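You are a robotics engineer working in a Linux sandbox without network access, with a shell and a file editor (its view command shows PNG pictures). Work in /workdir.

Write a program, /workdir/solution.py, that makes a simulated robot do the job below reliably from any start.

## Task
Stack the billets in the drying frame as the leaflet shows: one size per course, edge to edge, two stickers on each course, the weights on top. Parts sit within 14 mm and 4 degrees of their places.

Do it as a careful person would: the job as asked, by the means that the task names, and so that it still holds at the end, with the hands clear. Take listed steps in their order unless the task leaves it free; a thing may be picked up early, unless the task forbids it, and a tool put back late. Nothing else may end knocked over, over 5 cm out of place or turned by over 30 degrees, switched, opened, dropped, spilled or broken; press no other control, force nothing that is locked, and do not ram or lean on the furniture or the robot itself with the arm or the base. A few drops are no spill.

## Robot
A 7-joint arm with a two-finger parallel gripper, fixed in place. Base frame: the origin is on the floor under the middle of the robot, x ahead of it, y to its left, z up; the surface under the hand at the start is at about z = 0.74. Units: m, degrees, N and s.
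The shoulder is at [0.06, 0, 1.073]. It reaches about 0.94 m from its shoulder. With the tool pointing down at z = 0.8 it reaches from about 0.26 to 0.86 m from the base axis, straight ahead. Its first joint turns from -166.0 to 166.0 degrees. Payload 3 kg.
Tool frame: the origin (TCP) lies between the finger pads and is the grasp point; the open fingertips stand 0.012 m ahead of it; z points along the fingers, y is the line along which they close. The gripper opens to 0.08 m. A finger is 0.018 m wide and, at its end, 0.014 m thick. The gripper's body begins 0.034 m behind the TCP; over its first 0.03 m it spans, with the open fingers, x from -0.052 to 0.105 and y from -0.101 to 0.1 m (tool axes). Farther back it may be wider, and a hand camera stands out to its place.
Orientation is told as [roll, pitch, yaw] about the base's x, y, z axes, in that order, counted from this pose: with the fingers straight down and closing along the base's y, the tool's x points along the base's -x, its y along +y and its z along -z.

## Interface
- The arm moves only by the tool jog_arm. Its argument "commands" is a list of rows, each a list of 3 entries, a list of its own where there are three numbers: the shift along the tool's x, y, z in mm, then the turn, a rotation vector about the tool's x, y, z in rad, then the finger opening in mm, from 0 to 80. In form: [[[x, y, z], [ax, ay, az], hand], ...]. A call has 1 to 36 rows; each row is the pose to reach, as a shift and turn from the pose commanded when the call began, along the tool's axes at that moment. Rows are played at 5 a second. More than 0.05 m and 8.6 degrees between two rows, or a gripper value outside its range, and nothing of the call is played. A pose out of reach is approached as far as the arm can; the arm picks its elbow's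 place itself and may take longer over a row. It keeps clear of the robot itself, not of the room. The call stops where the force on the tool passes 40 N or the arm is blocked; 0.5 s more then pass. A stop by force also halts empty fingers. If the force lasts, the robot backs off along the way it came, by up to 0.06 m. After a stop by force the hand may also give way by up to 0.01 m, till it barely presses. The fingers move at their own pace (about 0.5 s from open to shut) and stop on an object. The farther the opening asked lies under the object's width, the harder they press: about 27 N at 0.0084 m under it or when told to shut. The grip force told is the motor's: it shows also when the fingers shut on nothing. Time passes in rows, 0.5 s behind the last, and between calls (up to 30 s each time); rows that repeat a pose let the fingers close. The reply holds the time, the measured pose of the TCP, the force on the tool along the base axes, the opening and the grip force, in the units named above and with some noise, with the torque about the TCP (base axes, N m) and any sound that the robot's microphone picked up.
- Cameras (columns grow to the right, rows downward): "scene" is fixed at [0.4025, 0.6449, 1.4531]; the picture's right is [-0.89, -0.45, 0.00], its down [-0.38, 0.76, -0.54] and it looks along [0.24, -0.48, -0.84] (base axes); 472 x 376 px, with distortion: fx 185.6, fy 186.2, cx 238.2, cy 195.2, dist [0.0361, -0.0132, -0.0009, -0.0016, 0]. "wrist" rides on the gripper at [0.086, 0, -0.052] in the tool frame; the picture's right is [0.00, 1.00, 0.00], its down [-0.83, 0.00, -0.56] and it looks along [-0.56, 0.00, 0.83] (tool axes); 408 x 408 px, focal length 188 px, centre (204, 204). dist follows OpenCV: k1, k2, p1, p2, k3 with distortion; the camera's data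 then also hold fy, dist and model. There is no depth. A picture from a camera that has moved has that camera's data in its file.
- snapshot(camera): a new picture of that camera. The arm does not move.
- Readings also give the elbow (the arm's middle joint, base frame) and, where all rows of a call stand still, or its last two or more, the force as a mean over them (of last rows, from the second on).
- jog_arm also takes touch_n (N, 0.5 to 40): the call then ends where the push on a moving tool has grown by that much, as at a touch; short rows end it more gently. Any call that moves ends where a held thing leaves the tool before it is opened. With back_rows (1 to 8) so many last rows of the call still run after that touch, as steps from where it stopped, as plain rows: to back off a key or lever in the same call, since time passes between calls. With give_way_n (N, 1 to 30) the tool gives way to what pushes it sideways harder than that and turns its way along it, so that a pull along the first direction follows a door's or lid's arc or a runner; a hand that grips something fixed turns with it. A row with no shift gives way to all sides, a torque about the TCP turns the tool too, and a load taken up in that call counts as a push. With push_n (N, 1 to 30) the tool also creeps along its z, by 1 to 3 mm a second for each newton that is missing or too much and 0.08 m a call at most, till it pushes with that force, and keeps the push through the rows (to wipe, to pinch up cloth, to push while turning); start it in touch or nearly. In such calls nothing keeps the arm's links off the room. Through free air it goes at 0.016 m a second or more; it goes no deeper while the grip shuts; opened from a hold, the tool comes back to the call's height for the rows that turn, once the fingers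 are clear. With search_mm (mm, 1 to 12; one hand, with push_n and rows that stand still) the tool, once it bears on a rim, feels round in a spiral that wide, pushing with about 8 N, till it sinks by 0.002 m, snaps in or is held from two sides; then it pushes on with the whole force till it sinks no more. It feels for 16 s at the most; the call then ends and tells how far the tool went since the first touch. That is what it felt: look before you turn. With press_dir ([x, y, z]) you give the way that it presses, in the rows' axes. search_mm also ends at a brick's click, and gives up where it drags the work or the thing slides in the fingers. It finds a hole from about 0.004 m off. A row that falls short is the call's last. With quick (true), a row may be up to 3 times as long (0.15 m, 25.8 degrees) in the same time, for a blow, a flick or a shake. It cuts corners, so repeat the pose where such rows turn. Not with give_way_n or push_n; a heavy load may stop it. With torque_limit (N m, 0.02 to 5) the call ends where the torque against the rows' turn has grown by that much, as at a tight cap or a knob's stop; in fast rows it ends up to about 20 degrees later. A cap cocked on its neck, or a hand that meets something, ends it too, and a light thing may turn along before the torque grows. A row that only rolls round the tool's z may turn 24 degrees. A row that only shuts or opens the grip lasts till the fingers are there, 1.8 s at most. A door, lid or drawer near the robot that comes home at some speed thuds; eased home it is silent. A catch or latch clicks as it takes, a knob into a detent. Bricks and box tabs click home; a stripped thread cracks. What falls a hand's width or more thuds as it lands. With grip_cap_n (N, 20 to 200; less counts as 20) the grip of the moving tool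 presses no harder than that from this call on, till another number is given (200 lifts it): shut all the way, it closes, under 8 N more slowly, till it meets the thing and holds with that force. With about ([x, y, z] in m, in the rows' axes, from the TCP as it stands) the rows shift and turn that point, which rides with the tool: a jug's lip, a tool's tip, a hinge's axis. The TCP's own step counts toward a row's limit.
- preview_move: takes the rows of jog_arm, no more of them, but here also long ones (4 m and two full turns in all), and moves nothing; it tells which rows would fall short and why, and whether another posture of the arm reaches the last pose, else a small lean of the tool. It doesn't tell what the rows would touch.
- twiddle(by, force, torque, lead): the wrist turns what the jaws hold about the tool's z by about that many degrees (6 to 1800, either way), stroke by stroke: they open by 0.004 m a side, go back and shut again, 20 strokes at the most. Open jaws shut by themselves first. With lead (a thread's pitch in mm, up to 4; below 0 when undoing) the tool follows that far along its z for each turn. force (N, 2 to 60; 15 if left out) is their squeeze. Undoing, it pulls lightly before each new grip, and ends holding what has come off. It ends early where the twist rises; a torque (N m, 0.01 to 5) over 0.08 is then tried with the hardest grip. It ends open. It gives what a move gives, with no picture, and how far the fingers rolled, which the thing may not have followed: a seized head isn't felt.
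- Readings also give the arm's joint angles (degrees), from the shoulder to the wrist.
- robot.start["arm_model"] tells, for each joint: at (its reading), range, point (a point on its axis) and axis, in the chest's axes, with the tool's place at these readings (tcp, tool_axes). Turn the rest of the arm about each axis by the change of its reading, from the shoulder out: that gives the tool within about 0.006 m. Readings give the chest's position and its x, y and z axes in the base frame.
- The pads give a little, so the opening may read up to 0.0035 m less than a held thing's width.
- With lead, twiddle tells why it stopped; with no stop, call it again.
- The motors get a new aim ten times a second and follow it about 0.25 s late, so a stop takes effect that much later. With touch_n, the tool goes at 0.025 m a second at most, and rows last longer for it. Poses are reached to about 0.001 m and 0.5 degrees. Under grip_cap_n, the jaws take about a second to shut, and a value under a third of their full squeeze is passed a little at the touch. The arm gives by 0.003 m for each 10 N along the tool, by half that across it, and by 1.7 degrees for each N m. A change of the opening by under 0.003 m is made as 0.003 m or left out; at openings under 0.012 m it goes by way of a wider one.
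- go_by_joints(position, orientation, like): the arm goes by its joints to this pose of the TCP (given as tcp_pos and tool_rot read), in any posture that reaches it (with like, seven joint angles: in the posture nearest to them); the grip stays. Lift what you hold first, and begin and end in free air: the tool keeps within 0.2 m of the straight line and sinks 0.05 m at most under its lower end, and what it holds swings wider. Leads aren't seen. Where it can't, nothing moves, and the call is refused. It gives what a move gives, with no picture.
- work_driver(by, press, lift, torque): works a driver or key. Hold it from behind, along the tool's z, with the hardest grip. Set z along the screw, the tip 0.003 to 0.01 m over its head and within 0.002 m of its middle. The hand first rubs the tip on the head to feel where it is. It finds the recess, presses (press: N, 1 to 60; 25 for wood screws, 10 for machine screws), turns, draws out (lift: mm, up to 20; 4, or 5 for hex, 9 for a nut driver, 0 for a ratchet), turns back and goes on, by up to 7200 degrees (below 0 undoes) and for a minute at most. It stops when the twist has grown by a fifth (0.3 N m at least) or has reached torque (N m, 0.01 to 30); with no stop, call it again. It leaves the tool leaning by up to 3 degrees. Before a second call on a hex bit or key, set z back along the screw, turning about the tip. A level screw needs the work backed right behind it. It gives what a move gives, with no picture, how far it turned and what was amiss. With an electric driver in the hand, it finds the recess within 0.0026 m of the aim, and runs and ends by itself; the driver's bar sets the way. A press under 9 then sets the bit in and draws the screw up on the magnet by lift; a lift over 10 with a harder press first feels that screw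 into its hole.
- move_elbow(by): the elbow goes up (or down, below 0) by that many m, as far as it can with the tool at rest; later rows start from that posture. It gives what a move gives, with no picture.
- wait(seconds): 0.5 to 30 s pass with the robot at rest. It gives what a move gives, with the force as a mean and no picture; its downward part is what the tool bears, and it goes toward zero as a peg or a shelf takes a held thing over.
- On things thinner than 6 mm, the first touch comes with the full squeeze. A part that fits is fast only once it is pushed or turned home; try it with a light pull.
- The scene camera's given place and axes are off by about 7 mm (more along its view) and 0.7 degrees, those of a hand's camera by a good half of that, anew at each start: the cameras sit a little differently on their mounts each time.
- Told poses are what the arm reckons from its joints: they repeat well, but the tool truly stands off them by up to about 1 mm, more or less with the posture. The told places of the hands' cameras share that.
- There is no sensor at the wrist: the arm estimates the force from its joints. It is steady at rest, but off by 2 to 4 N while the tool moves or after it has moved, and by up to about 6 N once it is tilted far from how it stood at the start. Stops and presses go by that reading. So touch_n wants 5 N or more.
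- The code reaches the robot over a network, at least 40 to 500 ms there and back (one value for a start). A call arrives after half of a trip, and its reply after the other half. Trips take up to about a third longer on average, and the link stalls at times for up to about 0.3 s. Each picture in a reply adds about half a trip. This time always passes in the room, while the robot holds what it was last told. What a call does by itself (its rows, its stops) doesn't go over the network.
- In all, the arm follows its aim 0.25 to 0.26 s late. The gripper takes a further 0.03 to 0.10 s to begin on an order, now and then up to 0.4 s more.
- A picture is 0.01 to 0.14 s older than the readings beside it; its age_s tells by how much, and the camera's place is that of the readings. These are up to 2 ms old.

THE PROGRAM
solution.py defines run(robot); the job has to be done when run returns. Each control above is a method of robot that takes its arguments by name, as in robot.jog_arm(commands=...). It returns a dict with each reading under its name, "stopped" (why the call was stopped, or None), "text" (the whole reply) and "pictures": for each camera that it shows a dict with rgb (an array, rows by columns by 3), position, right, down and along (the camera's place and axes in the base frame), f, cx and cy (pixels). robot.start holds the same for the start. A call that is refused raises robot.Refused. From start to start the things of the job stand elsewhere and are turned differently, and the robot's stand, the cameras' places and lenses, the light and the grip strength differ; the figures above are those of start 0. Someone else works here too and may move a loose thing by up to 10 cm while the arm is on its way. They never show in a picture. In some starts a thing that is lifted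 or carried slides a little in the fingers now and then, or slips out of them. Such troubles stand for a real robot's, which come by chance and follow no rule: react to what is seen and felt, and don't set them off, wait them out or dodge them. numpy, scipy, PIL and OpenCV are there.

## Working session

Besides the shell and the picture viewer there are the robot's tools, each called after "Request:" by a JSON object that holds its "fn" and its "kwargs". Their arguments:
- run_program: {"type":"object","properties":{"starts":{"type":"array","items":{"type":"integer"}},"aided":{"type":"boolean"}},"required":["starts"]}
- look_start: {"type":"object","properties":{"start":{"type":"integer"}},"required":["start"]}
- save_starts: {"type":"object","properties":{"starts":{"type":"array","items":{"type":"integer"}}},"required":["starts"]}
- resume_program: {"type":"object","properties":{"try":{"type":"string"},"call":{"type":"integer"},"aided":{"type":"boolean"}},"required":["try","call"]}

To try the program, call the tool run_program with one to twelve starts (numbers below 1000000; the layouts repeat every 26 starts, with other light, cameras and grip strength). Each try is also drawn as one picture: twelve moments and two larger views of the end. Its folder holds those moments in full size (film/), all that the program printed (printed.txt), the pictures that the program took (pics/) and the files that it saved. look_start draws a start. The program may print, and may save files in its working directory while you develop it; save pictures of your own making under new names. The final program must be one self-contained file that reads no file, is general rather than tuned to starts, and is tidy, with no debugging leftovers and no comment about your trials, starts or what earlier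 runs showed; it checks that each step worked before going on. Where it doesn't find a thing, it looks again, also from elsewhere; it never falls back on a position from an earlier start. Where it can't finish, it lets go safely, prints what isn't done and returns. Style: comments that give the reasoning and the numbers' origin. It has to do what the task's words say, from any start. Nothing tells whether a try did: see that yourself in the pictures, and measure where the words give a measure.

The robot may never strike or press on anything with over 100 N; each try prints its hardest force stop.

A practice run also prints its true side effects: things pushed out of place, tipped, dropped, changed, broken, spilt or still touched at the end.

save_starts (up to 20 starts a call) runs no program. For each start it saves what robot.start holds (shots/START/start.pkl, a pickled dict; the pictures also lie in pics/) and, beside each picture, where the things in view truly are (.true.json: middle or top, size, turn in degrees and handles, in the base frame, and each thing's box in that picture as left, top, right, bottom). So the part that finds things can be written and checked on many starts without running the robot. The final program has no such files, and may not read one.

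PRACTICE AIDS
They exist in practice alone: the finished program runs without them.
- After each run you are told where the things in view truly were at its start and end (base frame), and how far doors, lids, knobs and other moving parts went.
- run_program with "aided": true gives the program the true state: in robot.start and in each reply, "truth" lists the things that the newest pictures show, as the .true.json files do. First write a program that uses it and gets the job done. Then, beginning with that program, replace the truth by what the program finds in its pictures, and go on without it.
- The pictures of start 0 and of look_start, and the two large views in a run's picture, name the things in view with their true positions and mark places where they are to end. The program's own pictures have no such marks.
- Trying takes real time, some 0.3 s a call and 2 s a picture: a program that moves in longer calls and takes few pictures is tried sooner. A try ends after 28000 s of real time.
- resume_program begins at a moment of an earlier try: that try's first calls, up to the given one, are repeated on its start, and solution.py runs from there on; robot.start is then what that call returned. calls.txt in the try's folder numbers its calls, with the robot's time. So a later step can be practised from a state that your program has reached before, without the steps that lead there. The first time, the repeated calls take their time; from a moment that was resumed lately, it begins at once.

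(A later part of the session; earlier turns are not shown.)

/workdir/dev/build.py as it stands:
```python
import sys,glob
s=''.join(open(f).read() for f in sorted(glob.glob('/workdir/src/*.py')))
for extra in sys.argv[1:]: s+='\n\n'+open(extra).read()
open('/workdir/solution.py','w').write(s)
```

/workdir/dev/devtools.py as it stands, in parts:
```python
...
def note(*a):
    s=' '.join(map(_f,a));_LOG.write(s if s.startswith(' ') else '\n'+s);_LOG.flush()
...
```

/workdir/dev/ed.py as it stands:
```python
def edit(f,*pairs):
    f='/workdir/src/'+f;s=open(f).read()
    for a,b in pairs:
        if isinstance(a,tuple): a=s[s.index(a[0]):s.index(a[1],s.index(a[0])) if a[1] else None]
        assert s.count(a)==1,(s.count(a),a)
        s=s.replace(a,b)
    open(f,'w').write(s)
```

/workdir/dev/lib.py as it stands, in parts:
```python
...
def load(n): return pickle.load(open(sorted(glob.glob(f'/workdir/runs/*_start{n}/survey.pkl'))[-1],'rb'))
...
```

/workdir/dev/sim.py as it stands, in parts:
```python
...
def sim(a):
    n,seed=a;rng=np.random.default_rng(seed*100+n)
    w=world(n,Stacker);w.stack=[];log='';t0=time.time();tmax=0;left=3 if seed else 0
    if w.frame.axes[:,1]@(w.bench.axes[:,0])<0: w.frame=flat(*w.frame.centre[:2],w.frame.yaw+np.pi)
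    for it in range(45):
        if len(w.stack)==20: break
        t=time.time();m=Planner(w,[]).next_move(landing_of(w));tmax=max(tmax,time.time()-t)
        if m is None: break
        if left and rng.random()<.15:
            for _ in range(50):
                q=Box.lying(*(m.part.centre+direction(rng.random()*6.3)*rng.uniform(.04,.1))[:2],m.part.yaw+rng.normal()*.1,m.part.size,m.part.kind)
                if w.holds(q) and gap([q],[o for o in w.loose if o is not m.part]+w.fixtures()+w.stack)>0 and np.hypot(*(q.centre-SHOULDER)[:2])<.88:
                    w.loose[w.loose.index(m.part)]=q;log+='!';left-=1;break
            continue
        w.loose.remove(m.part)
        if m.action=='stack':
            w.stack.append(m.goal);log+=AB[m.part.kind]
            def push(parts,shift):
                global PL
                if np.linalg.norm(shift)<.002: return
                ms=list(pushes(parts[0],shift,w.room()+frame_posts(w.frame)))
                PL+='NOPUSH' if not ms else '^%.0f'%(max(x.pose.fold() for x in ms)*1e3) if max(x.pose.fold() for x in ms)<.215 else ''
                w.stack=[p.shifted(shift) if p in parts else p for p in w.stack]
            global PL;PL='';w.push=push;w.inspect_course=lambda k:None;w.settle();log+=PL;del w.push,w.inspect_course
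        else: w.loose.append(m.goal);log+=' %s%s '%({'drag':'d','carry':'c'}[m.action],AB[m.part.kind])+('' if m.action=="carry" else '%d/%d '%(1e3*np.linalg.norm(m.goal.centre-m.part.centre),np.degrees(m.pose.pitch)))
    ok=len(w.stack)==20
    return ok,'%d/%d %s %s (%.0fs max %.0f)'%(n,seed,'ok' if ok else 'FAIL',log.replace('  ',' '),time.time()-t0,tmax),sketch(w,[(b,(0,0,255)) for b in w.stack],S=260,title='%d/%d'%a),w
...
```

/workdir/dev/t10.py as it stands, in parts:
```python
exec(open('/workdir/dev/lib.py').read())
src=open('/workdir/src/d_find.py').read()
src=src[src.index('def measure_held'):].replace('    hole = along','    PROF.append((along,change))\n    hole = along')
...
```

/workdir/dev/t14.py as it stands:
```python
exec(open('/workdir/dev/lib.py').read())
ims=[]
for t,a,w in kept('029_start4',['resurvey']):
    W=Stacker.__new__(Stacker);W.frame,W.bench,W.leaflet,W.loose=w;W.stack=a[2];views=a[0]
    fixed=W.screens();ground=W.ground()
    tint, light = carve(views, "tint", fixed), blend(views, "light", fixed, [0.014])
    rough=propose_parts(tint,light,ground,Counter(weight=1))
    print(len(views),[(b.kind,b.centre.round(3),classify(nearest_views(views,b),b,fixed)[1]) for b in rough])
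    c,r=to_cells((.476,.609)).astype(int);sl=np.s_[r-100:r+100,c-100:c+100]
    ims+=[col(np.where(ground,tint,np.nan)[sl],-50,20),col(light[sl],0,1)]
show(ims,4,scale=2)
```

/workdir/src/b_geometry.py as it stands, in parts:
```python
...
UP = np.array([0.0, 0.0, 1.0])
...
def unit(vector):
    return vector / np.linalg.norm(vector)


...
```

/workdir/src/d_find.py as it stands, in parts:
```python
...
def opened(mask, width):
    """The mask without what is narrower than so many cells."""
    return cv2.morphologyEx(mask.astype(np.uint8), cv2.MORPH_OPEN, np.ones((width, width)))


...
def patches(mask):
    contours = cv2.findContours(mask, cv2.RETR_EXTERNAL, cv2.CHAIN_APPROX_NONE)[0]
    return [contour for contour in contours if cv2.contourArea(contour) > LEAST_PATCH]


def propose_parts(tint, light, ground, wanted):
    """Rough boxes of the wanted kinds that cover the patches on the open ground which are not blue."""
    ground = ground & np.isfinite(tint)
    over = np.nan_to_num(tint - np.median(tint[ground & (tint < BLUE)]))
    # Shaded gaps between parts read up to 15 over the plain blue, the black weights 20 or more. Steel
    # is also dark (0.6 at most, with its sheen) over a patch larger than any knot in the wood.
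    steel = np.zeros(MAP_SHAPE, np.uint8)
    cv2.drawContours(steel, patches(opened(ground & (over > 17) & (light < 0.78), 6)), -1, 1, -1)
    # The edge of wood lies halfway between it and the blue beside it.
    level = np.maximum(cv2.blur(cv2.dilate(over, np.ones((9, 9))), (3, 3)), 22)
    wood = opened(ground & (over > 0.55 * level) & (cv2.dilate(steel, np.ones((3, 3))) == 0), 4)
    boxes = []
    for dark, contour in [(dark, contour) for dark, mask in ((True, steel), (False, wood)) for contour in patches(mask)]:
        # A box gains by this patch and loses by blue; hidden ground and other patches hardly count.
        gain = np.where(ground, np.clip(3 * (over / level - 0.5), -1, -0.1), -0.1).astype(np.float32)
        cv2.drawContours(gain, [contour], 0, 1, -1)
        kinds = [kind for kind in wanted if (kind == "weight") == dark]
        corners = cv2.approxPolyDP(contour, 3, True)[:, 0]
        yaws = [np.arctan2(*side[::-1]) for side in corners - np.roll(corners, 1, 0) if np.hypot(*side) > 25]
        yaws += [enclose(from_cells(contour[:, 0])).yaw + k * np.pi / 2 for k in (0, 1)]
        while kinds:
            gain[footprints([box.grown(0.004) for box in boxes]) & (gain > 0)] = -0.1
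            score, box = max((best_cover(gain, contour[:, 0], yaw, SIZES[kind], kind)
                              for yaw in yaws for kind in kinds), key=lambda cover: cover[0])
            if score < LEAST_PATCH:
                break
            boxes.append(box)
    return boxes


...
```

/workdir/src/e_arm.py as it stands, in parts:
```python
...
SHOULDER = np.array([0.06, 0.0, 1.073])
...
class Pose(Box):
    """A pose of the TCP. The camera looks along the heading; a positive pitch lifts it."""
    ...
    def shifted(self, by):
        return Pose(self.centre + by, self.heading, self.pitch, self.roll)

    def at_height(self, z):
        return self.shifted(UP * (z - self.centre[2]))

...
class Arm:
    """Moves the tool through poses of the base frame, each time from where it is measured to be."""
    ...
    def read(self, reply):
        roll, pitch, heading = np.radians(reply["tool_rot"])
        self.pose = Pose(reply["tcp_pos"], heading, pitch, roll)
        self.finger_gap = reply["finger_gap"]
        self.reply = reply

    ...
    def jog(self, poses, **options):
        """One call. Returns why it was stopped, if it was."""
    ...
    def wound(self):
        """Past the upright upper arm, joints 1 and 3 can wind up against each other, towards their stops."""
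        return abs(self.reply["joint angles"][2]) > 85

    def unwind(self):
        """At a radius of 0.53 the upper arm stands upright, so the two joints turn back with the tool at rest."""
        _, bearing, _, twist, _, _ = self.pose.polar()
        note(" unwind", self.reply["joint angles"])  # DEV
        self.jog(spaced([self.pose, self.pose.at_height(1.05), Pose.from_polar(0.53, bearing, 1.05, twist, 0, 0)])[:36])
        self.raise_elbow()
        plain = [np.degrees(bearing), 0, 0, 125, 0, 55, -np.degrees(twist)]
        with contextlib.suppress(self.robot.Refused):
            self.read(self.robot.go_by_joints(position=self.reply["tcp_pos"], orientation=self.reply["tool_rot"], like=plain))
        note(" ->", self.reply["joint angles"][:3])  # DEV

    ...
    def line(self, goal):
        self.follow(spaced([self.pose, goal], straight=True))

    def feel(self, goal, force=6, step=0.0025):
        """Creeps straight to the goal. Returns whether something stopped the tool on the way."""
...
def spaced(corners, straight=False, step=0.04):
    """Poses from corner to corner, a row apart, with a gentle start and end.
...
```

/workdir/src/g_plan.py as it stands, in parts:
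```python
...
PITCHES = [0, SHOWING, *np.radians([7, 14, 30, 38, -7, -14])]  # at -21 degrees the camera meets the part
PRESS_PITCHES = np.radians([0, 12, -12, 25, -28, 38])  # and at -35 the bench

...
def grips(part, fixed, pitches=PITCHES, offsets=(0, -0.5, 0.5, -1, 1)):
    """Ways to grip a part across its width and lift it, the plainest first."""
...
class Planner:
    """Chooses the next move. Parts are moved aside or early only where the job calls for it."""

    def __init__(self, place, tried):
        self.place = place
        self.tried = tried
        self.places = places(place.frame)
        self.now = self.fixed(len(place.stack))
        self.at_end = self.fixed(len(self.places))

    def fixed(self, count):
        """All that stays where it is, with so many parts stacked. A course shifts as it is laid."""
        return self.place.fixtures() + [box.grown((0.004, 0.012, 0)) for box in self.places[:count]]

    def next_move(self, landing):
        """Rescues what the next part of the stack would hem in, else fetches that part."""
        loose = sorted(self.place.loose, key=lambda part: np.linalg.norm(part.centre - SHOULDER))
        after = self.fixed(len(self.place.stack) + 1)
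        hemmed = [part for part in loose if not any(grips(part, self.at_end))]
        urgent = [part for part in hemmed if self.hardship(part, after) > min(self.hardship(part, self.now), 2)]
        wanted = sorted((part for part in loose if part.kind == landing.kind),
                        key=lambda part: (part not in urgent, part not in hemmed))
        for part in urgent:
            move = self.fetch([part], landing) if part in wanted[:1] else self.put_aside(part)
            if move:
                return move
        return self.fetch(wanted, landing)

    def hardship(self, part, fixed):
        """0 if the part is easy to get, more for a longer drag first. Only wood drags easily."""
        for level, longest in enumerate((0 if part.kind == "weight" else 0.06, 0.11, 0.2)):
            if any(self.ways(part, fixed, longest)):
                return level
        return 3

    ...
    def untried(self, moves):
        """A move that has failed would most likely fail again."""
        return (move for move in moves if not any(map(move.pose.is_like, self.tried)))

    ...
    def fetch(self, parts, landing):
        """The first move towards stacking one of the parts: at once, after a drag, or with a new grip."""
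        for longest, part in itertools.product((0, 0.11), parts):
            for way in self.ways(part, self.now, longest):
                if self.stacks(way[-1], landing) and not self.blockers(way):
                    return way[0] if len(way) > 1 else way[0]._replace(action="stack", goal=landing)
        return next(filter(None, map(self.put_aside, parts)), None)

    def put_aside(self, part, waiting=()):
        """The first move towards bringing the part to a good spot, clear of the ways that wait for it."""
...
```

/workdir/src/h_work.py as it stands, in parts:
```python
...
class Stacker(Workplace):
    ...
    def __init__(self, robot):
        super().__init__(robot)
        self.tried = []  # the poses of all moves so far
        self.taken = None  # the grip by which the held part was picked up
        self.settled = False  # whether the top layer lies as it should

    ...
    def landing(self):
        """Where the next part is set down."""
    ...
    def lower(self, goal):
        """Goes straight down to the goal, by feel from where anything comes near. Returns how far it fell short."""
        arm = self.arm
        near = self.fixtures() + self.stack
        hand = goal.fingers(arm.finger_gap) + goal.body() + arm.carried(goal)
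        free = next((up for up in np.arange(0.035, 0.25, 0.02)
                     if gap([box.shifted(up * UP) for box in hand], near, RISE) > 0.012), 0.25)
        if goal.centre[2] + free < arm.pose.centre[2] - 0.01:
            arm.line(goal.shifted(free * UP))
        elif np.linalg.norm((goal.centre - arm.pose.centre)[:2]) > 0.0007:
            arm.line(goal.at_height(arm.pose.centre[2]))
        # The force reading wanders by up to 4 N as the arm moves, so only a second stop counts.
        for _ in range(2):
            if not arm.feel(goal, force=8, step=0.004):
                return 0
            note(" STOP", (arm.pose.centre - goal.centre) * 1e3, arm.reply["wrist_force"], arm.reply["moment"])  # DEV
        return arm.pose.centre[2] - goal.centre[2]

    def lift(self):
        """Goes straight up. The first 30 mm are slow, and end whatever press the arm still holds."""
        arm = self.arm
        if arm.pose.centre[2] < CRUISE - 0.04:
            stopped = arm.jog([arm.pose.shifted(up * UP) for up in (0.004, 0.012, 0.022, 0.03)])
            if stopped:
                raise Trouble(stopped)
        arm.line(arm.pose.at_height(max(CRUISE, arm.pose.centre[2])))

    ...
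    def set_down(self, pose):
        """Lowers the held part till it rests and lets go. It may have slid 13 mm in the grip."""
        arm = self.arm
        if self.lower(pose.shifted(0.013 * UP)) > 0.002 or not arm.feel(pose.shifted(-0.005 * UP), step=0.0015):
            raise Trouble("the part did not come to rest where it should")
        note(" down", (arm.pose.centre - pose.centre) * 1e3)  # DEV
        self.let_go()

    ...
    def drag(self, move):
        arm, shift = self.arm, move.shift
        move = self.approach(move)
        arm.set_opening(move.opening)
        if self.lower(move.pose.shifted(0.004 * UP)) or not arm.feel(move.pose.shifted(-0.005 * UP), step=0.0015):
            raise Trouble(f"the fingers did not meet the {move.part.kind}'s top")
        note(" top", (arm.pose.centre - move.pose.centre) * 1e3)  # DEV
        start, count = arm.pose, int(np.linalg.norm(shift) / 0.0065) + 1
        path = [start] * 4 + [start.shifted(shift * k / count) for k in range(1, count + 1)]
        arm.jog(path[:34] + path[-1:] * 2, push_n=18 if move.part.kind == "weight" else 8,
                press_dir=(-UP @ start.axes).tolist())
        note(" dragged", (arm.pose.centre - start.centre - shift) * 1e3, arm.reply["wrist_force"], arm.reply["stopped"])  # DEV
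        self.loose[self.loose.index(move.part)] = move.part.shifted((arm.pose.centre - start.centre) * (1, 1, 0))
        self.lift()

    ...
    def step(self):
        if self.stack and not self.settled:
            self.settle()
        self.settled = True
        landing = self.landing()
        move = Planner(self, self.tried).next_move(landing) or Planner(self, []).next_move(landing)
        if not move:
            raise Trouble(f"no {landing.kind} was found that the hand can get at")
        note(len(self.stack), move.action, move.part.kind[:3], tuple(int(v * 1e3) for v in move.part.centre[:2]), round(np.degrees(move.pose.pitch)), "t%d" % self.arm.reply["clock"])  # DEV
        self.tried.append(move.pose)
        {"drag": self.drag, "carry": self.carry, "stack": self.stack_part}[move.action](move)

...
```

View /workdir/v/a.png

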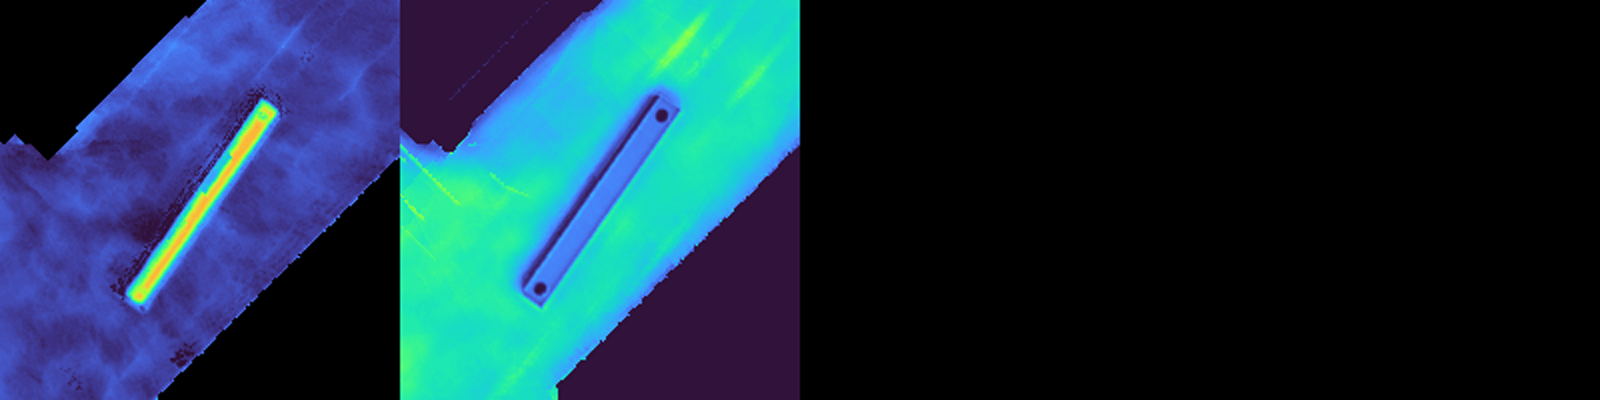

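View /workdir/runs/029_start3/film/03_155s.png

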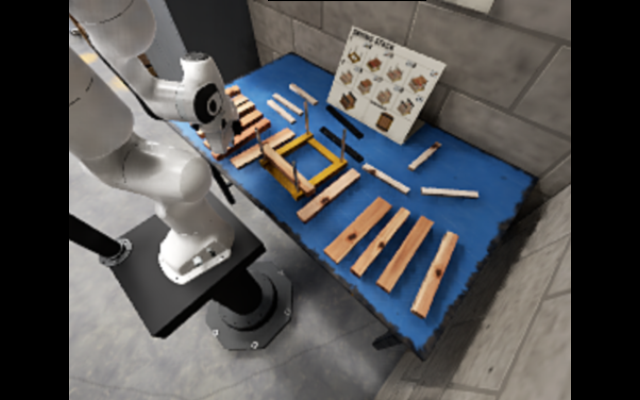

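```bash
cd /workdir && awk '$2>148 && $2<168' runs/029_start3/calls.txt; cat > dev/x_drag.py <<'EOF'
def run(robot):
    arm=Arm(robot);arm.opening=round(arm.finger_gap,3)
    def rep(t): note(t,arm.pose.centre*1e3,np.degrees([arm.pose.heading,arm.pose.pitch,arm.pose.roll]),'q',arm.reply['joint angles'],'e',np.array(arm.reply['elbow'])*1e3,'F',arm.reply['wrist_force'],arm.reply['moment'],str(arm.reply['stopped'])[:40],arm.reply['clock'])
    rep('start');note('gap',arm.finger_gap)
    start=arm.pose;down=(-UP@start.axes).tolist()
    arm.jog([start]*4,push_n=8,press_dir=down);rep('press')
    for k in range(4):
        s=arm.pose
        arm.jog([s.shifted((.0059*j,-.0005*j,0)) for j in (1,2)],push_n=8,press_dir=down);rep('move')
        if arm.reply['stopped']: note(arm.reply['text'][:900]);break
    robot.snapshot(camera='scene')
EOF
python dev/build.py dev/devtools.py dev/x_drag.py
```

```text
77 148.6 s move_elbow
78 148.7 s snapshot
79 150.6 s jog_arm
80 153.2 s jog_arm
81 153.3 s snapshot
82 154.8 s jog_arm
83 156.5 s jog_arm
84 159.1 s jog_arm
85 160.9 s jog_arm
86 162.6 s jog_arm
87 164.1 s jog_arm
88 166.3 s jog_arm
```

Request:
{"fn": "resume_program", "kwargs": {"try": "029_start3", "call": 85}}

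```text
start 3: the program ran to its end; ended at 165 s after 4 calls; force stops 2, the hardest at 40 N; side effects: ds w1 is still touched; picture: runs/030_start3/film.png
truly, at the start (base frame, m): drying frame middle [0.479, 0.009, 0.83], turned 175.0 degrees; short square billet middle [0.4, 0.288, 0.755], turned -88.0 degrees; short square billet middle [0.427, 0.436, 0.755], turned -91.0 degrees; short square billet middle [0.46, -0.238, 0.755], turned -96.0 degrees; short square billet middle [0.424, -0.401, 0.755], turned -87.0 degrees; short square billet middle [0.452, -0.573, 0.755], turned 99.0 degrees; short sticker middle [0.632, 0.315, 0.748], turned -6.0 degrees; short sticker middle [0.64, -0.259, 0.748], turned 3.0 degrees; short narrow billet middle [0.414, 0.362, 0.752], turned -87.0 degrees; short narrow billet middle [0.461, 0.612, 0.752], turned 79.0 degrees; short narrow billet middle [0.443, -0.162, 0.752], turned -92.0 degrees; short narrow billet middle [0.447, -0.477, 0.752], turned -85.0 degrees; short sticker middle [0.688, 0.331, 0.748], turned -1.0 degrees; short sticker middle [0.84, -0.306, 0.748], turned -93.0 degrees; short wide billet middle [0.431, 0.191, 0.749], turned -95.0 degrees; short wide billet middle [0.44, 0.513, 0.749], turned -90.0 degrees
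truly, at the end (base frame, m): drying frame middle [0.479, 0.009, 0.83], turned 175.0 degrees; short square billet middle [0.4, 0.288, 0.755], turned -88.0 degrees; short square billet middle [0.427, 0.436, 0.755], turned -91.0 degrees; short square billet middle [0.399, 0.014, 0.785], turned -4.0 degrees; short square billet middle [0.424, -0.401, 0.755], turned -87.0 degrees; short square billet middle [0.452, -0.573, 0.755], turned 99.0 degrees; short sticker middle [0.632, 0.315, 0.748], turned -6.0 degrees; short sticker middle [0.64, -0.259, 0.748], turned 3.0 degrees; short narrow billet middle [0.414, 0.362, 0.752], turned -87.0 degrees; short narrow billet middle [0.461, 0.612, 0.752], turned 79.0 degrees; short narrow billet middle [0.443, -0.162, 0.752], turned -92.0 degrees; short narrow billet middle [0.447, -0.477, 0.752], turned -85.0 degrees; short sticker middle [0.688, 0.331, 0.748], turned -1.0 degrees; short sticker middle [0.84, -0.306, 0.748], turned -93.0 degrees; short wide billet middle [0.442, 0.191, 0.749], turned -95.0 degrees; short wide billet middle [0.44, 0.513, 0.749], turned -90.0 degrees
```

```bash
cd /workdir && cat $(ls -d runs/030*)/log.txt; ls $(ls -d runs/030*)/pics $(ls -d runs/030*)/film
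```

```text
start (316.0 199.2 770.0) (-49.6 0.00 0.00) q (34.0 13.6 0.20 166.2 -13.5 0.20 97.3) e (188.1 87.0 1360.9) F (-3.0 -1.6 0.60) (0.11 -0.36 -0.02) stopped in row 6: the force on the tool  160.9
gap 0.00
press (316.1 199.2 769.8) (-49.6 0.00 0.00) q (34.1 13.6 0.20 166.2 -13.5 0.20 97.3) e (188.1 87.0 1360.9) F (-4.3 -2.6 6.8) (0.02 -0.32 -0.06) None 162.3
move (327.3 198.8 769.7) (-49.6 0.00 0.00) q (31.9 14.2 1.2 164.7 -13.4 1.2 96.0) e (193.1 85.1 1359.0) F (-5.9 -1.3 10.9) (-0.12 -0.17 0.04) None 163.3
move (329.2 198.4 769.9) (-49.7 0.00 -0.10) q (31.6 14.2 1.3 164.5 -13.4 1.4 95.8) e (192.9 84.0 1359.0) F (-0.50 -1.6 -0.10) (0.02 -0.21 0.00) stopped in row 2: the force on the tool  164.3
clock: 164.3
tcp_pos: [0.3292, 0.1984, 0.7699]
tool_rot: [-0.1, 0.0, -49.7]
wrist_force: [-0.5, -1.6, -0.1]
moment: [0.02, -0.21, 0.0]
finger_gap: 0.0
gripper_force: 0.1
joint angles: [31.6, 14.2, 1.3, 164.5, -13.4, 1.4, 95.8]
elbow: [0.1929, 0.084, 1.359]
joints allow a turn about the tool's z of: [80.0, -350.0]
chest position: [0.0001, 0.0, 1.0731]
chest axes: [[1.0, 0.0, -0.0001], [0.0, 1.0, 0.0], [0.0001, 0.0, 1.0]]
stops so far: 2, the hardest at 40 N
stopped in row 2: the force on the tool passed its limit at 40 N (the readings are from after the stop); the commanded pose is now the measured oneruns/030_start3/film:
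00_0s.png
01_11s.png
02_22s.png
03_36s.png
04_50s.png
05_65s.png
06_101s.png
07_114s.png
08_129s.png
09_147s.png
10_163s.png
11_165s.png

runs/030_start3/pics:
111_scene.json
111_scene.png
```

```bash
cd /workdir && cat > dev/x_drag.py <<'EOF'
def run(robot):
    arm=Arm(robot);arm.opening=round(arm.finger_gap,3)
    def rep(t): note(t,arm.pose.centre*1e3,'q',arm.reply['joint angles'],'F',arm.reply['wrist_force'],str(arm.reply['stopped'])[:40],arm.reply['clock'])
    start=arm.pose;down=(-UP@start.axes).tolist()
    arm.jog([start]*4,push_n=8,press_dir=down);rep('press')
    for d in (1,-1):
        s=arm.pose
        arm.jog([s.shifted((.0059*j*d,-.0005*j*d,0)) for j in list(range(1,10))+[9]]);rep('plain')
    arm.jog([arm.pose.shifted(UP*.01)]*2);rep('up')
    s=arm.pose
    arm.jog([s.shifted((.0059*j,-.0005*j,0)) for j in list(range(1,10))+[9]],give_way_n=20);rep('giveway air')
    arm.line(start.shifted(UP*.02));rep('back')
    s=arm.pose
    arm.jog([s.shifted((.0059*j,-.0005*j,0)) for j in list(range(1,5))],push_n=8,press_dir=down);rep('push air')
EOF
python dev/build.py dev/devtools.py dev/x_drag.py
```

```text
(no output)
```

Request:
{"fn": "resume_program", "kwargs": {"try": "029_start3", "call": 85}}

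```text
start 3: the program ran to its end; ended at 172 s after 7 calls; force stops 2, the hardest at 40 N; side effects: none; picture: runs/031_start3/film.png
truly, at the start (base frame, m): drying frame middle [0.479, 0.009, 0.83], turned 175.0 degrees; short square billet middle [0.4, 0.288, 0.755], turned -88.0 degrees; short square billet middle [0.427, 0.436, 0.755], turned -91.0 degrees; short square billet middle [0.46, -0.238, 0.755], turned -96.0 degrees; short square billet middle [0.424, -0.401, 0.755], turned -87.0 degrees; short square billet middle [0.452, -0.573, 0.755], turned 99.0 degrees; short sticker middle [0.632, 0.315, 0.748], turned -6.0 degrees; short sticker middle [0.64, -0.259, 0.748], turned 3.0 degrees; short narrow billet middle [0.414, 0.362, 0.752], turned -87.0 degrees; short narrow billet middle [0.461, 0.612, 0.752], turned 79.0 degrees; short narrow billet middle [0.443, -0.162, 0.752], turned -92.0 degrees; short narrow billet middle [0.447, -0.477, 0.752], turned -85.0 degrees; short sticker middle [0.688, 0.331, 0.748], turned -1.0 degrees; short sticker middle [0.84, -0.306, 0.748], turned -93.0 degrees; short wide billet middle [0.431, 0.191, 0.749], turned -95.0 degrees; short wide billet middle [0.44, 0.513, 0.749], turned -90.0 degrees
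truly, at the end (base frame, m): drying frame middle [0.479, 0.009, 0.83], turned 175.0 degrees; short square billet middle [0.4, 0.288, 0.755], turned -88.0 degrees; short square billet middle [0.427, 0.436, 0.755], turned -91.0 degrees; short square billet middle [0.399, 0.014, 0.785], turned -4.0 degrees; short square billet middle [0.424, -0.401, 0.755], turned -87.0 degrees; short square billet middle [0.452, -0.573, 0.755], turned 99.0 degrees; short sticker middle [0.632, 0.315, 0.748], turned -6.0 degrees; short sticker middle [0.64, -0.259, 0.748], turned 3.0 degrees; short narrow billet middle [0.414, 0.362, 0.752], turned -87.0 degrees; short narrow billet middle [0.461, 0.612, 0.752], turned 79.0 degrees; short narrow billet middle [0.443, -0.162, 0.752], turned -92.0 degrees; short narrow billet middle [0.447, -0.477, 0.752], turned -85.0 degrees; short sticker middle [0.688, 0.331, 0.748], turned -1.0 degrees; short sticker middle [0.84, -0.306, 0.748], turned -93.0 degrees; short wide billet middle [0.432, 0.191, 0.749], turned -95.0 degrees; short wide billet middle [0.44, 0.513, 0.749], turned -90.0 degrees
```

```bash
cd /workdir && cat $(ls -d runs/031*)/log.txt; python - <<'EOF'
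import pickle
d=pickle.load(open('/workdir/shots/0/start.pkl','rb'))
print([j['range'] for j in d['arm_model']['joints']] if 'joints' in d['arm_model'] else d['arm_model'])
EOF
```

```text
press (316.1 199.2 769.8) q (34.1 13.6 0.20 166.2 -13.5 0.20 97.3) F (-4.2 -2.7 6.9) None 162.3
plain (317.7 199.0 769.9) q (33.7 13.7 0.40 166.0 -13.4 0.40 97.1) F (-2.0 -1.3 0.00) stopped in row 2: the force on the tool  163.2
plain (263.9 203.9 769.5) q (45.6 11.9 -3.6 172.1 -10.4 -4.0 102.1) F (-0.40 -1.5 0.50) None 165.9
up (264.4 203.3 779.4) q (43.7 8.8 -2.0 172.8 -10.7 -1.6 101.9) F (-1.3 -0.30 2.6) None 166.9
giveway air (317.1 199.1 780.2) q (32.5 11.0 2.3 166.8 -10.7 2.3 95.0) F (-1.8 -0.90 1.8) None 169.5
back (316.0 199.0 789.5) q (30.6 8.4 4.7 167.5 -9.3 4.2 94.1) F (-1.1 0.40 1.7) None 171.0
push air (340.1 197.4 784.8) q (28.4 11.0 4.3 164.2 -9.2 5.0 91.4) F (-1.3 -1.0 1.3) None 172.4{'at': [1.71, -34.68, 1.23, 147.89, 0.72, 66.72, 2.53], 'range': [[-164.0, 164.0], [-99.0, 99.0], [-164.0, 164.0], [6.0, 174.0], [-164.0, 164.0], [-33.0, 179.0], [-209.0, 119.0]], 'point': [[0.06, 0.0, 0.0], [0.06, 0.0, 0.0], [-0.1197, -0.0054, 0.2599], [-0.052, -0.0016, 0.3068], [0.3331, 0.0158, 0.2312], [0.3331, 0.0158, 0.2312], [0.4211, 0.0195, 0.1243]], 'axis': [[0.0, 0.0, 1.0], [-0.0298, 0.9996, 0.0], [-0.5687, -0.017, 0.8224], [-0.0474, 0.9988, -0.0122], [0.9182, 0.0388, -0.3942], [-0.0425, 0.9991, -0.0006], [0.0012, -0.0005, -1.0]], 'slides': [False, False, False, False, False, False, False], 'tcp': [0.4212, 0.0194, 0.0243], 'tool_axes': [[-1.0, 0.0017, -0.0012], [0.0017, 1.0, -0.0005], [0.0012, -0.0005, -1.0]]}
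```

```bash
cd /workdir && python - <<'EOF'
import cv2
a=cv2.imread('runs/030_start3/film.png');print(a.shape)
h=a.shape[0]
cv2.imwrite('v/a.png',a[int(h*.52):])
EOF
```

```text
(1000, 1280, 3)
```

View /workdir/v/a.png

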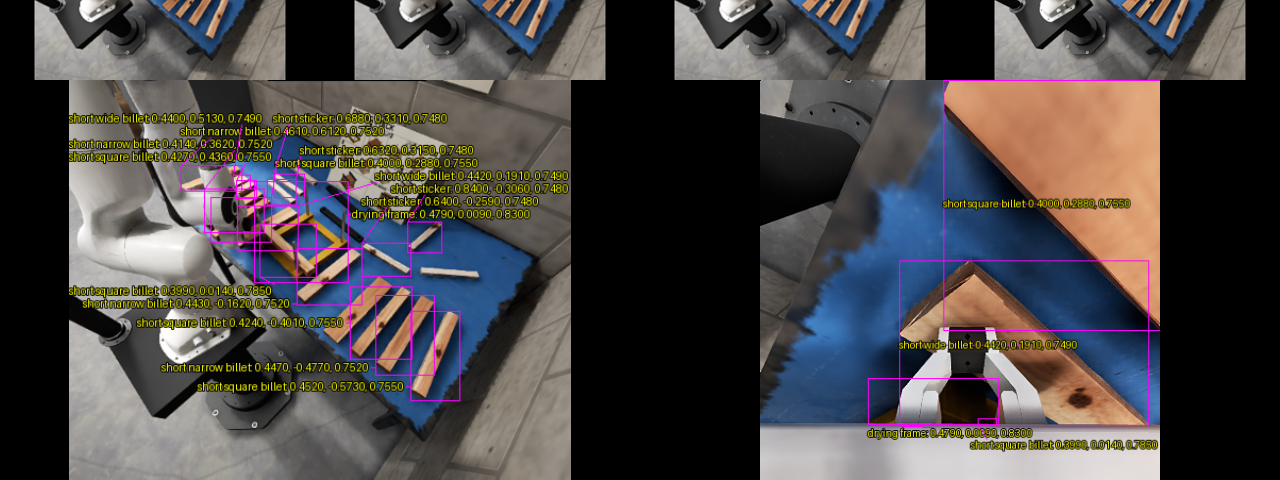

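```bash
cd /workdir && cat > dev/x_drag.py <<'EOF'
def run(robot):
    arm=Arm(robot);arm.opening=0.
    home=arm.pose;way=unit(np.array([.0059,-.0005,0]));done=0.
    def go(name,step,pitch,push,heading=0,n=.024):
        nonlocal done
        p=Pose(home.centre+way*done,home.heading+np.radians(heading),np.radians(pitch))
        arm.line(arm.pose.shifted(UP*.012));arm.line(p.shifted(UP*.012));arm.feel(p.shifted(-.008*UP),step=.0015)
        out=[]
        for d in (1,-1):
            s=arm.pose;k=int(n/step)
            st=arm.jog([s]*4+[s.shifted(way*d*step*j) for j in range(1,k+1)],push_n=push,press_dir=(-UP@s.axes).tolist())
            m=(arm.pose.centre-s.centre)@way;done+=m
            out+=[m*1e3,st[:18] if st else 'ok',arm.reply['wrist_force']]
            if st: break
        note(name,*out,'q',arm.reply['joint angles'][3:6])
    go('same',.006,0,8);go('slow',.002,0,8);go('soft',.006,0,5);go('p12',.006,12,8);go('p-12',.006,-12,8);go('h45',.006,0,8,45);go('h-45',.006,0,8,-45);go('fast',.012,0,8);go('same',.006,0,8)
EOF
python dev/build.py dev/devtools.py dev/x_drag.py
```

```text
(no output)
```

Request:
{"fn": "resume_program", "kwargs": {"try": "029_start3", "call": 85}}

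```text
start 3: the program ran to its end; ended at 254 s after 43 calls; force stops 3, the hardest at 40 N; side effects: ds w1 is still touched; picture: runs/032_start3/film.png
truly, at the start (base frame, m): drying frame middle [0.479, 0.009, 0.83], turned 175.0 degrees; short square billet middle [0.4, 0.288, 0.755], turned -88.0 degrees; short square billet middle [0.427, 0.436, 0.755], turned -91.0 degrees; short square billet middle [0.46, -0.238, 0.755], turned -96.0 degrees; short square billet middle [0.424, -0.401, 0.755], turned -87.0 degrees; short square billet middle [0.452, -0.573, 0.755], turned 99.0 degrees; short sticker middle [0.632, 0.315, 0.748], turned -6.0 degrees; short sticker middle [0.64, -0.259, 0.748], turned 3.0 degrees; short narrow billet middle [0.414, 0.362, 0.752], turned -87.0 degrees; short narrow billet middle [0.461, 0.612, 0.752], turned 79.0 degrees; short narrow billet middle [0.443, -0.162, 0.752], turned -92.0 degrees; short narrow billet middle [0.447, -0.477, 0.752], turned -85.0 degrees; short sticker middle [0.688, 0.331, 0.748], turned -1.0 degrees; short sticker middle [0.84, -0.306, 0.748], turned -93.0 degrees; short wide billet middle [0.431, 0.191, 0.749], turned -95.0 degrees; short wide billet middle [0.44, 0.513, 0.749], turned -90.0 degrees
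truly, at the end (base frame, m): drying frame middle [0.479, 0.009, 0.83], turned 175.0 degrees; short square billet middle [0.4, 0.288, 0.755], turned -88.0 degrees; short square billet middle [0.427, 0.436, 0.755], turned -91.0 degrees; short square billet middle [0.399, 0.014, 0.785], turned -4.0 degrees; short square billet middle [0.424, -0.401, 0.755], turned -87.0 degrees; short square billet middle [0.452, -0.573, 0.755], turned 99.0 degrees; short sticker middle [0.632, 0.315, 0.748], turned -6.0 degrees; short sticker middle [0.64, -0.259, 0.748], turned 3.0 degrees; short narrow billet middle [0.414, 0.362, 0.752], turned -87.0 degrees; short narrow billet middle [0.461, 0.612, 0.752], turned 79.0 degrees; short narrow billet middle [0.443, -0.162, 0.752], turned -92.0 degrees; short narrow billet middle [0.447, -0.477, 0.752], turned -85.0 degrees; short sticker middle [0.688, 0.331, 0.748], turned -1.0 degrees; short sticker middle [0.84, -0.306, 0.748], turned -93.0 degrees; short wide billet middle [0.42, 0.194, 0.749], turned -95.0 degrees; short wide billet middle [0.44, 0.513, 0.749], turned -90.0 degrees
```

```bash
cd /workdir && cat $(ls -d runs/032*)/log.txt
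```

```text
same 23.5 ok (-1.6 1.0 7.1) -22.8 ok (0.30 -1.1 8.0) q (166.1 -12.8 0.10)
slow 23.5 ok (-4.1 1.8 7.1) -22.0 ok (-0.20 -0.80 7.7) q (165.9 -11.8 0.30)
soft 22.4 ok (-4.6 0.20 6.0) -22.5 ok (1.1 -2.1 5.2) q (166.0 -11.1 0.30)
p12 24.0 ok (-3.9 -0.70 8.2) -22.3 ok (0.60 0.20 7.4) q (165.2 5.5 3.4)
p-12 22.5 ok (-3.7 -1.5 7.7) -21.7 ok (2.0 0.80 6.9) q (165.5 -11.7 1.5)
h45 2.8 stopped in row 7:  (-1.3 -1.1 0.50) q (165.2 -17.1 0.70)
h-45 0.69 stopped in row 6:  (-0.70 -0.70 1.4) q (161.9 48.9 4.6)
fast 24.2 ok (-3.6 0.70 9.2) -22.3 ok (1.3 -2.0 8.4) q (163.4 35.3 2.1)
same 23.7 ok (-3.9 -1.6 10.5) -21.9 ok (3.0 -0.50 7.5) q (163.3 34.8 2.1)
```

```bash
cd /workdir && cat > /tmp/e4.py <<'EOF'
exec(open('/workdir/dev/ed.py').read())
edit('d_find.py',
('''    cv2.drawContours(steel, patches(opened(ground & (over > 17) & (light < 0.78), 6)), -1, 1, -1)
''','''    cv2.drawContours(steel, patches(opened(ground & (over > 17) & (light < 0.78), 5)), -1, 1, -1)
    steel = cv2.dilate(steel, np.ones((3, 3)))  # blurred with blue, black reads as blue, so steel looks too narrow
'''),
('''(cv2.dilate(steel, np.ones((3, 3))) == 0), 4)''','''(steel == 0), 4)'''))
edit('e_arm.py',
('spaced([self.pose, self.pose.at_height(1.05), Pose','spaced([self.pose, Pose'))
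edit('g_plan.py',
('PRESS_PITCHES = np.radians([0, 12, -12, 25, -28, 38])','PRESS_PITCHES = np.radians([12, -12, 0, 25, -28, 38])'),
('''    def __init__(self, place, tried):
        self.place = place
        self.tried = tried
''','''    def __init__(self, place, tried=()):
        self.place = place
        self.tried = tried
'''),
(('    def next_move(self, landing):','    def hardship('),'''    def next_move(self, landing, tried):
        """Rescues what the next part of the stack would hem in, else fetches that part.

        A move that has been tried may well fail again, so it is made only where no other serves.
        """
        loose = sorted(self.place.loose, key=lambda part: np.linalg.norm(part.centre - SHOULDER))
        after = self.fixed(len(self.place.stack) + 1)
        hemmed = [part for part in loose if not any(grips(part, self.at_end))]
        urgent = [part for part in hemmed if self.hardship(part, after) > min(self.hardship(part, self.now), 2)]
        wanted = sorted((part for part in loose if part.kind == landing.kind),
                        key=lambda part: (part not in urgent, part not in hemmed))
        planners = (Planner(self.place, tried), self)
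        for part, planner in itertools.product(urgent, planners):
            move = planner.fetch([part], landing) if part in wanted[:1] else planner.put_aside(part)
            if move:
                return move
        return next(filter(None, (planner.fetch(wanted, landing) for planner in planners)), None)

'''),
('''        """A move that has failed would most likely fail again."""
''',''))
edit('h_work.py',
('Planner(self, self.tried).next_move(landing) or Planner(self, []).next_move(landing)','Planner(self).next_move(landing, self.tried)'),
('''    def lift(self):''','''    def touch_down(self, pose, above):
        """Lowers the hand till it bears on something. Returns whether that is at the pose, or at most so far above.

        Stretched out, the arm gives by 1 mm for each newton, so it aims 11 mm deeper.
        """
        arm = self.arm
        return (self.lower(pose.shifted(above * UP)) < 0.002 and arm.feel(pose.shifted(-0.011 * UP), step=0.0015)
                and arm.pose.centre[2] > pose.centre[2] - 0.005)

    def lift(self):'''),
('''        if self.lower(pose.shifted(0.013 * UP)) > 0.002 or not arm.feel(pose.shifted(-0.005 * UP), step=0.0015):''','''        if not self.touch_down(pose, 0.013):'''),
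('''        if self.lower(move.pose.shifted(0.004 * UP)) or not arm.feel(move.pose.shifted(-0.005 * UP), step=0.0015):''','''        if not self.touch_down(move.pose, 0.004):'''),
('''        """Lowers the held part till it rests and lets go. It may have slid 13 mm in the grip."""
        arm = self.arm
''','''        """Lowers the held part till it rests and lets go. It may have slid 13 mm in the grip."""
'''),
('note(" down", (arm.pose.centre','note(" down", (self.arm.pose.centre'))
EOF
python /tmp/e4.py; sed -i 's/Planner(w,\[\]).next_move(landing_of(w))/Planner(w).next_move(landing_of(w),[])/' dev/sim.py; python dev/t14.py; cat dev/regress.py | head -50; grep -c unwind runs/029*/log.txt | tr '\n' ' '
```

```text
27 [('weight', array([0.479, 0.61 , 0.747]), np.float64(1.0))]
exec(open('/workdir/dev/lib.py').read())
from multiprocessing import Pool
def case(a):
    if isinstance(a,int):
        w=world(a);w.stack=[];V=[View(y['pic'],.08,w.mount) for y in load(a)];ref=w.loose
    else:
        t,(V,ref,stack),(frame,bench,leaflet,loose)=first(a[1]+1,kept(a[0],['resurvey']))[-1]
        w=Workplace.__new__(Workplace);w.frame,w.bench,w.leaflet,w.stack=frame,bench,leaflet,stack
    fixed = [post.grown(0.003) for post in frame_posts(w.frame)] + frame_pieces(w.frame) + [w.leaflet] + w.stack
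    wanted = Counter(part.kind for part in places(w.frame)[len(w.stack):])
    P=find_parts(V,w.ground()&~footprints(w.stack),fixed,wanted);got=Counter(p.kind for p in P)
    far=[(p.kind,p.centre[:2].round(3)) for p in P if min(np.linalg.norm(p.centre-q.centre) for q in ref)>.005]
    return (a,dict(wanted-got),dict(got-wanted),far)
if __name__=='__main__':
    C=list(range(26))+[('019_start1',k) for k in (0,1,3)]+[('019_start7',0),('019_start10',0),('018_start0',0)]
    with Pool(2) as p:
        for r in p.imap(case,C):
            if any(r[1:]): print(r)
runs/029_start1/log.txt:0 runs/029_start13/log.txt:0 runs/029_start17/log.txt:0 runs/029_start18/log.txt:0 runs/029_start19/log.txt:0 runs/029_start2/log.txt:0 runs/029_start24/log.txt:0 runs/029_start3/log.txt:0 runs/029_start4/log.txt:0 runs/029_start5/log.txt:0 runs/029_start6/log.txt:1 runs/029_start7/log.txt:0 
```

```bash
cd /workdir && OMP_NUM_THREADS=1 python dev/regress.py; OMP_NUM_THREADS=1 timeout 400 python dev/sim.py "[0]" "[2,6,13,17,18,22,24]"; python dev/build.py dev/devtools.py
```

```text
(7, {}, {}, [('sticker', array([0.825, 0.393]))])
(('019_start1', 1), {}, {}, [('weight', array([ 0.717, -0.177])), ('square billet', array([ 0.541, -0.549]))])
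(('019_start1', 3), {}, {}, [('weight', array([ 0.717, -0.177])), ('square billet', array([ 0.541, -0.55 ]))])
(('019_start10', 0), {}, {}, [('square billet', array([ 0.46 , -0.261]))])
(('018_start0', 0), {}, {}, [('weight', array([ 0.398, -0.233]))])
2/0 ok QQQQ cN dQ 80/25 QssNNN dN 30/-12 Nss dG 30/12 cG ds 80/25 WW dW 30/12 WssG dG 29/-12 G (51s max 5)
6/0 ok  cG dG 29/0 cG ds 79/-12 ds 79/38 QQ cN cs QQ dQ 130/12 QssNNNNssWW dW 54/-12 W ds 29/-12 s ds 30/12 sGG (66s max 12)
13/0 ok  cs ds 30/-28 QQ cN dW 30/12 Q cW Q cQ QssNNNN ds 80/25 s ds 29/-12 sWWW ds 80/-28 s ds 80/25 sG dG 30/12 G (60s max 4)
17/0 ok QQ cG QQ dQ 29/12 QssNNN dN 55/12 NssWW cG dW 30/25 W ds 80/25 s ds 79/-28 s dG 80/12 GG (71s max 9)
18/0 ok QQ cN dW 30/12 Q cW QQ^208ssNNNN^208ssWWW^208s ds 55/12 sGG (17s max 3)
22/0 ok QQ cG QQQssNNN dN 54/12 NssWW dW 180/-12 W ds 54/-28 s ds 105/25 sG dG 55/0 G (51s max 7)
24/0 ok  cG dG 30/0 cs ds 30/38 QQ dG 30/25 cG QQQssNN dN 54/12 N cG dN 55/12 NssWW dW 54/25 Ws ds 79/25 sGG (55s max 10)
0 failed
```

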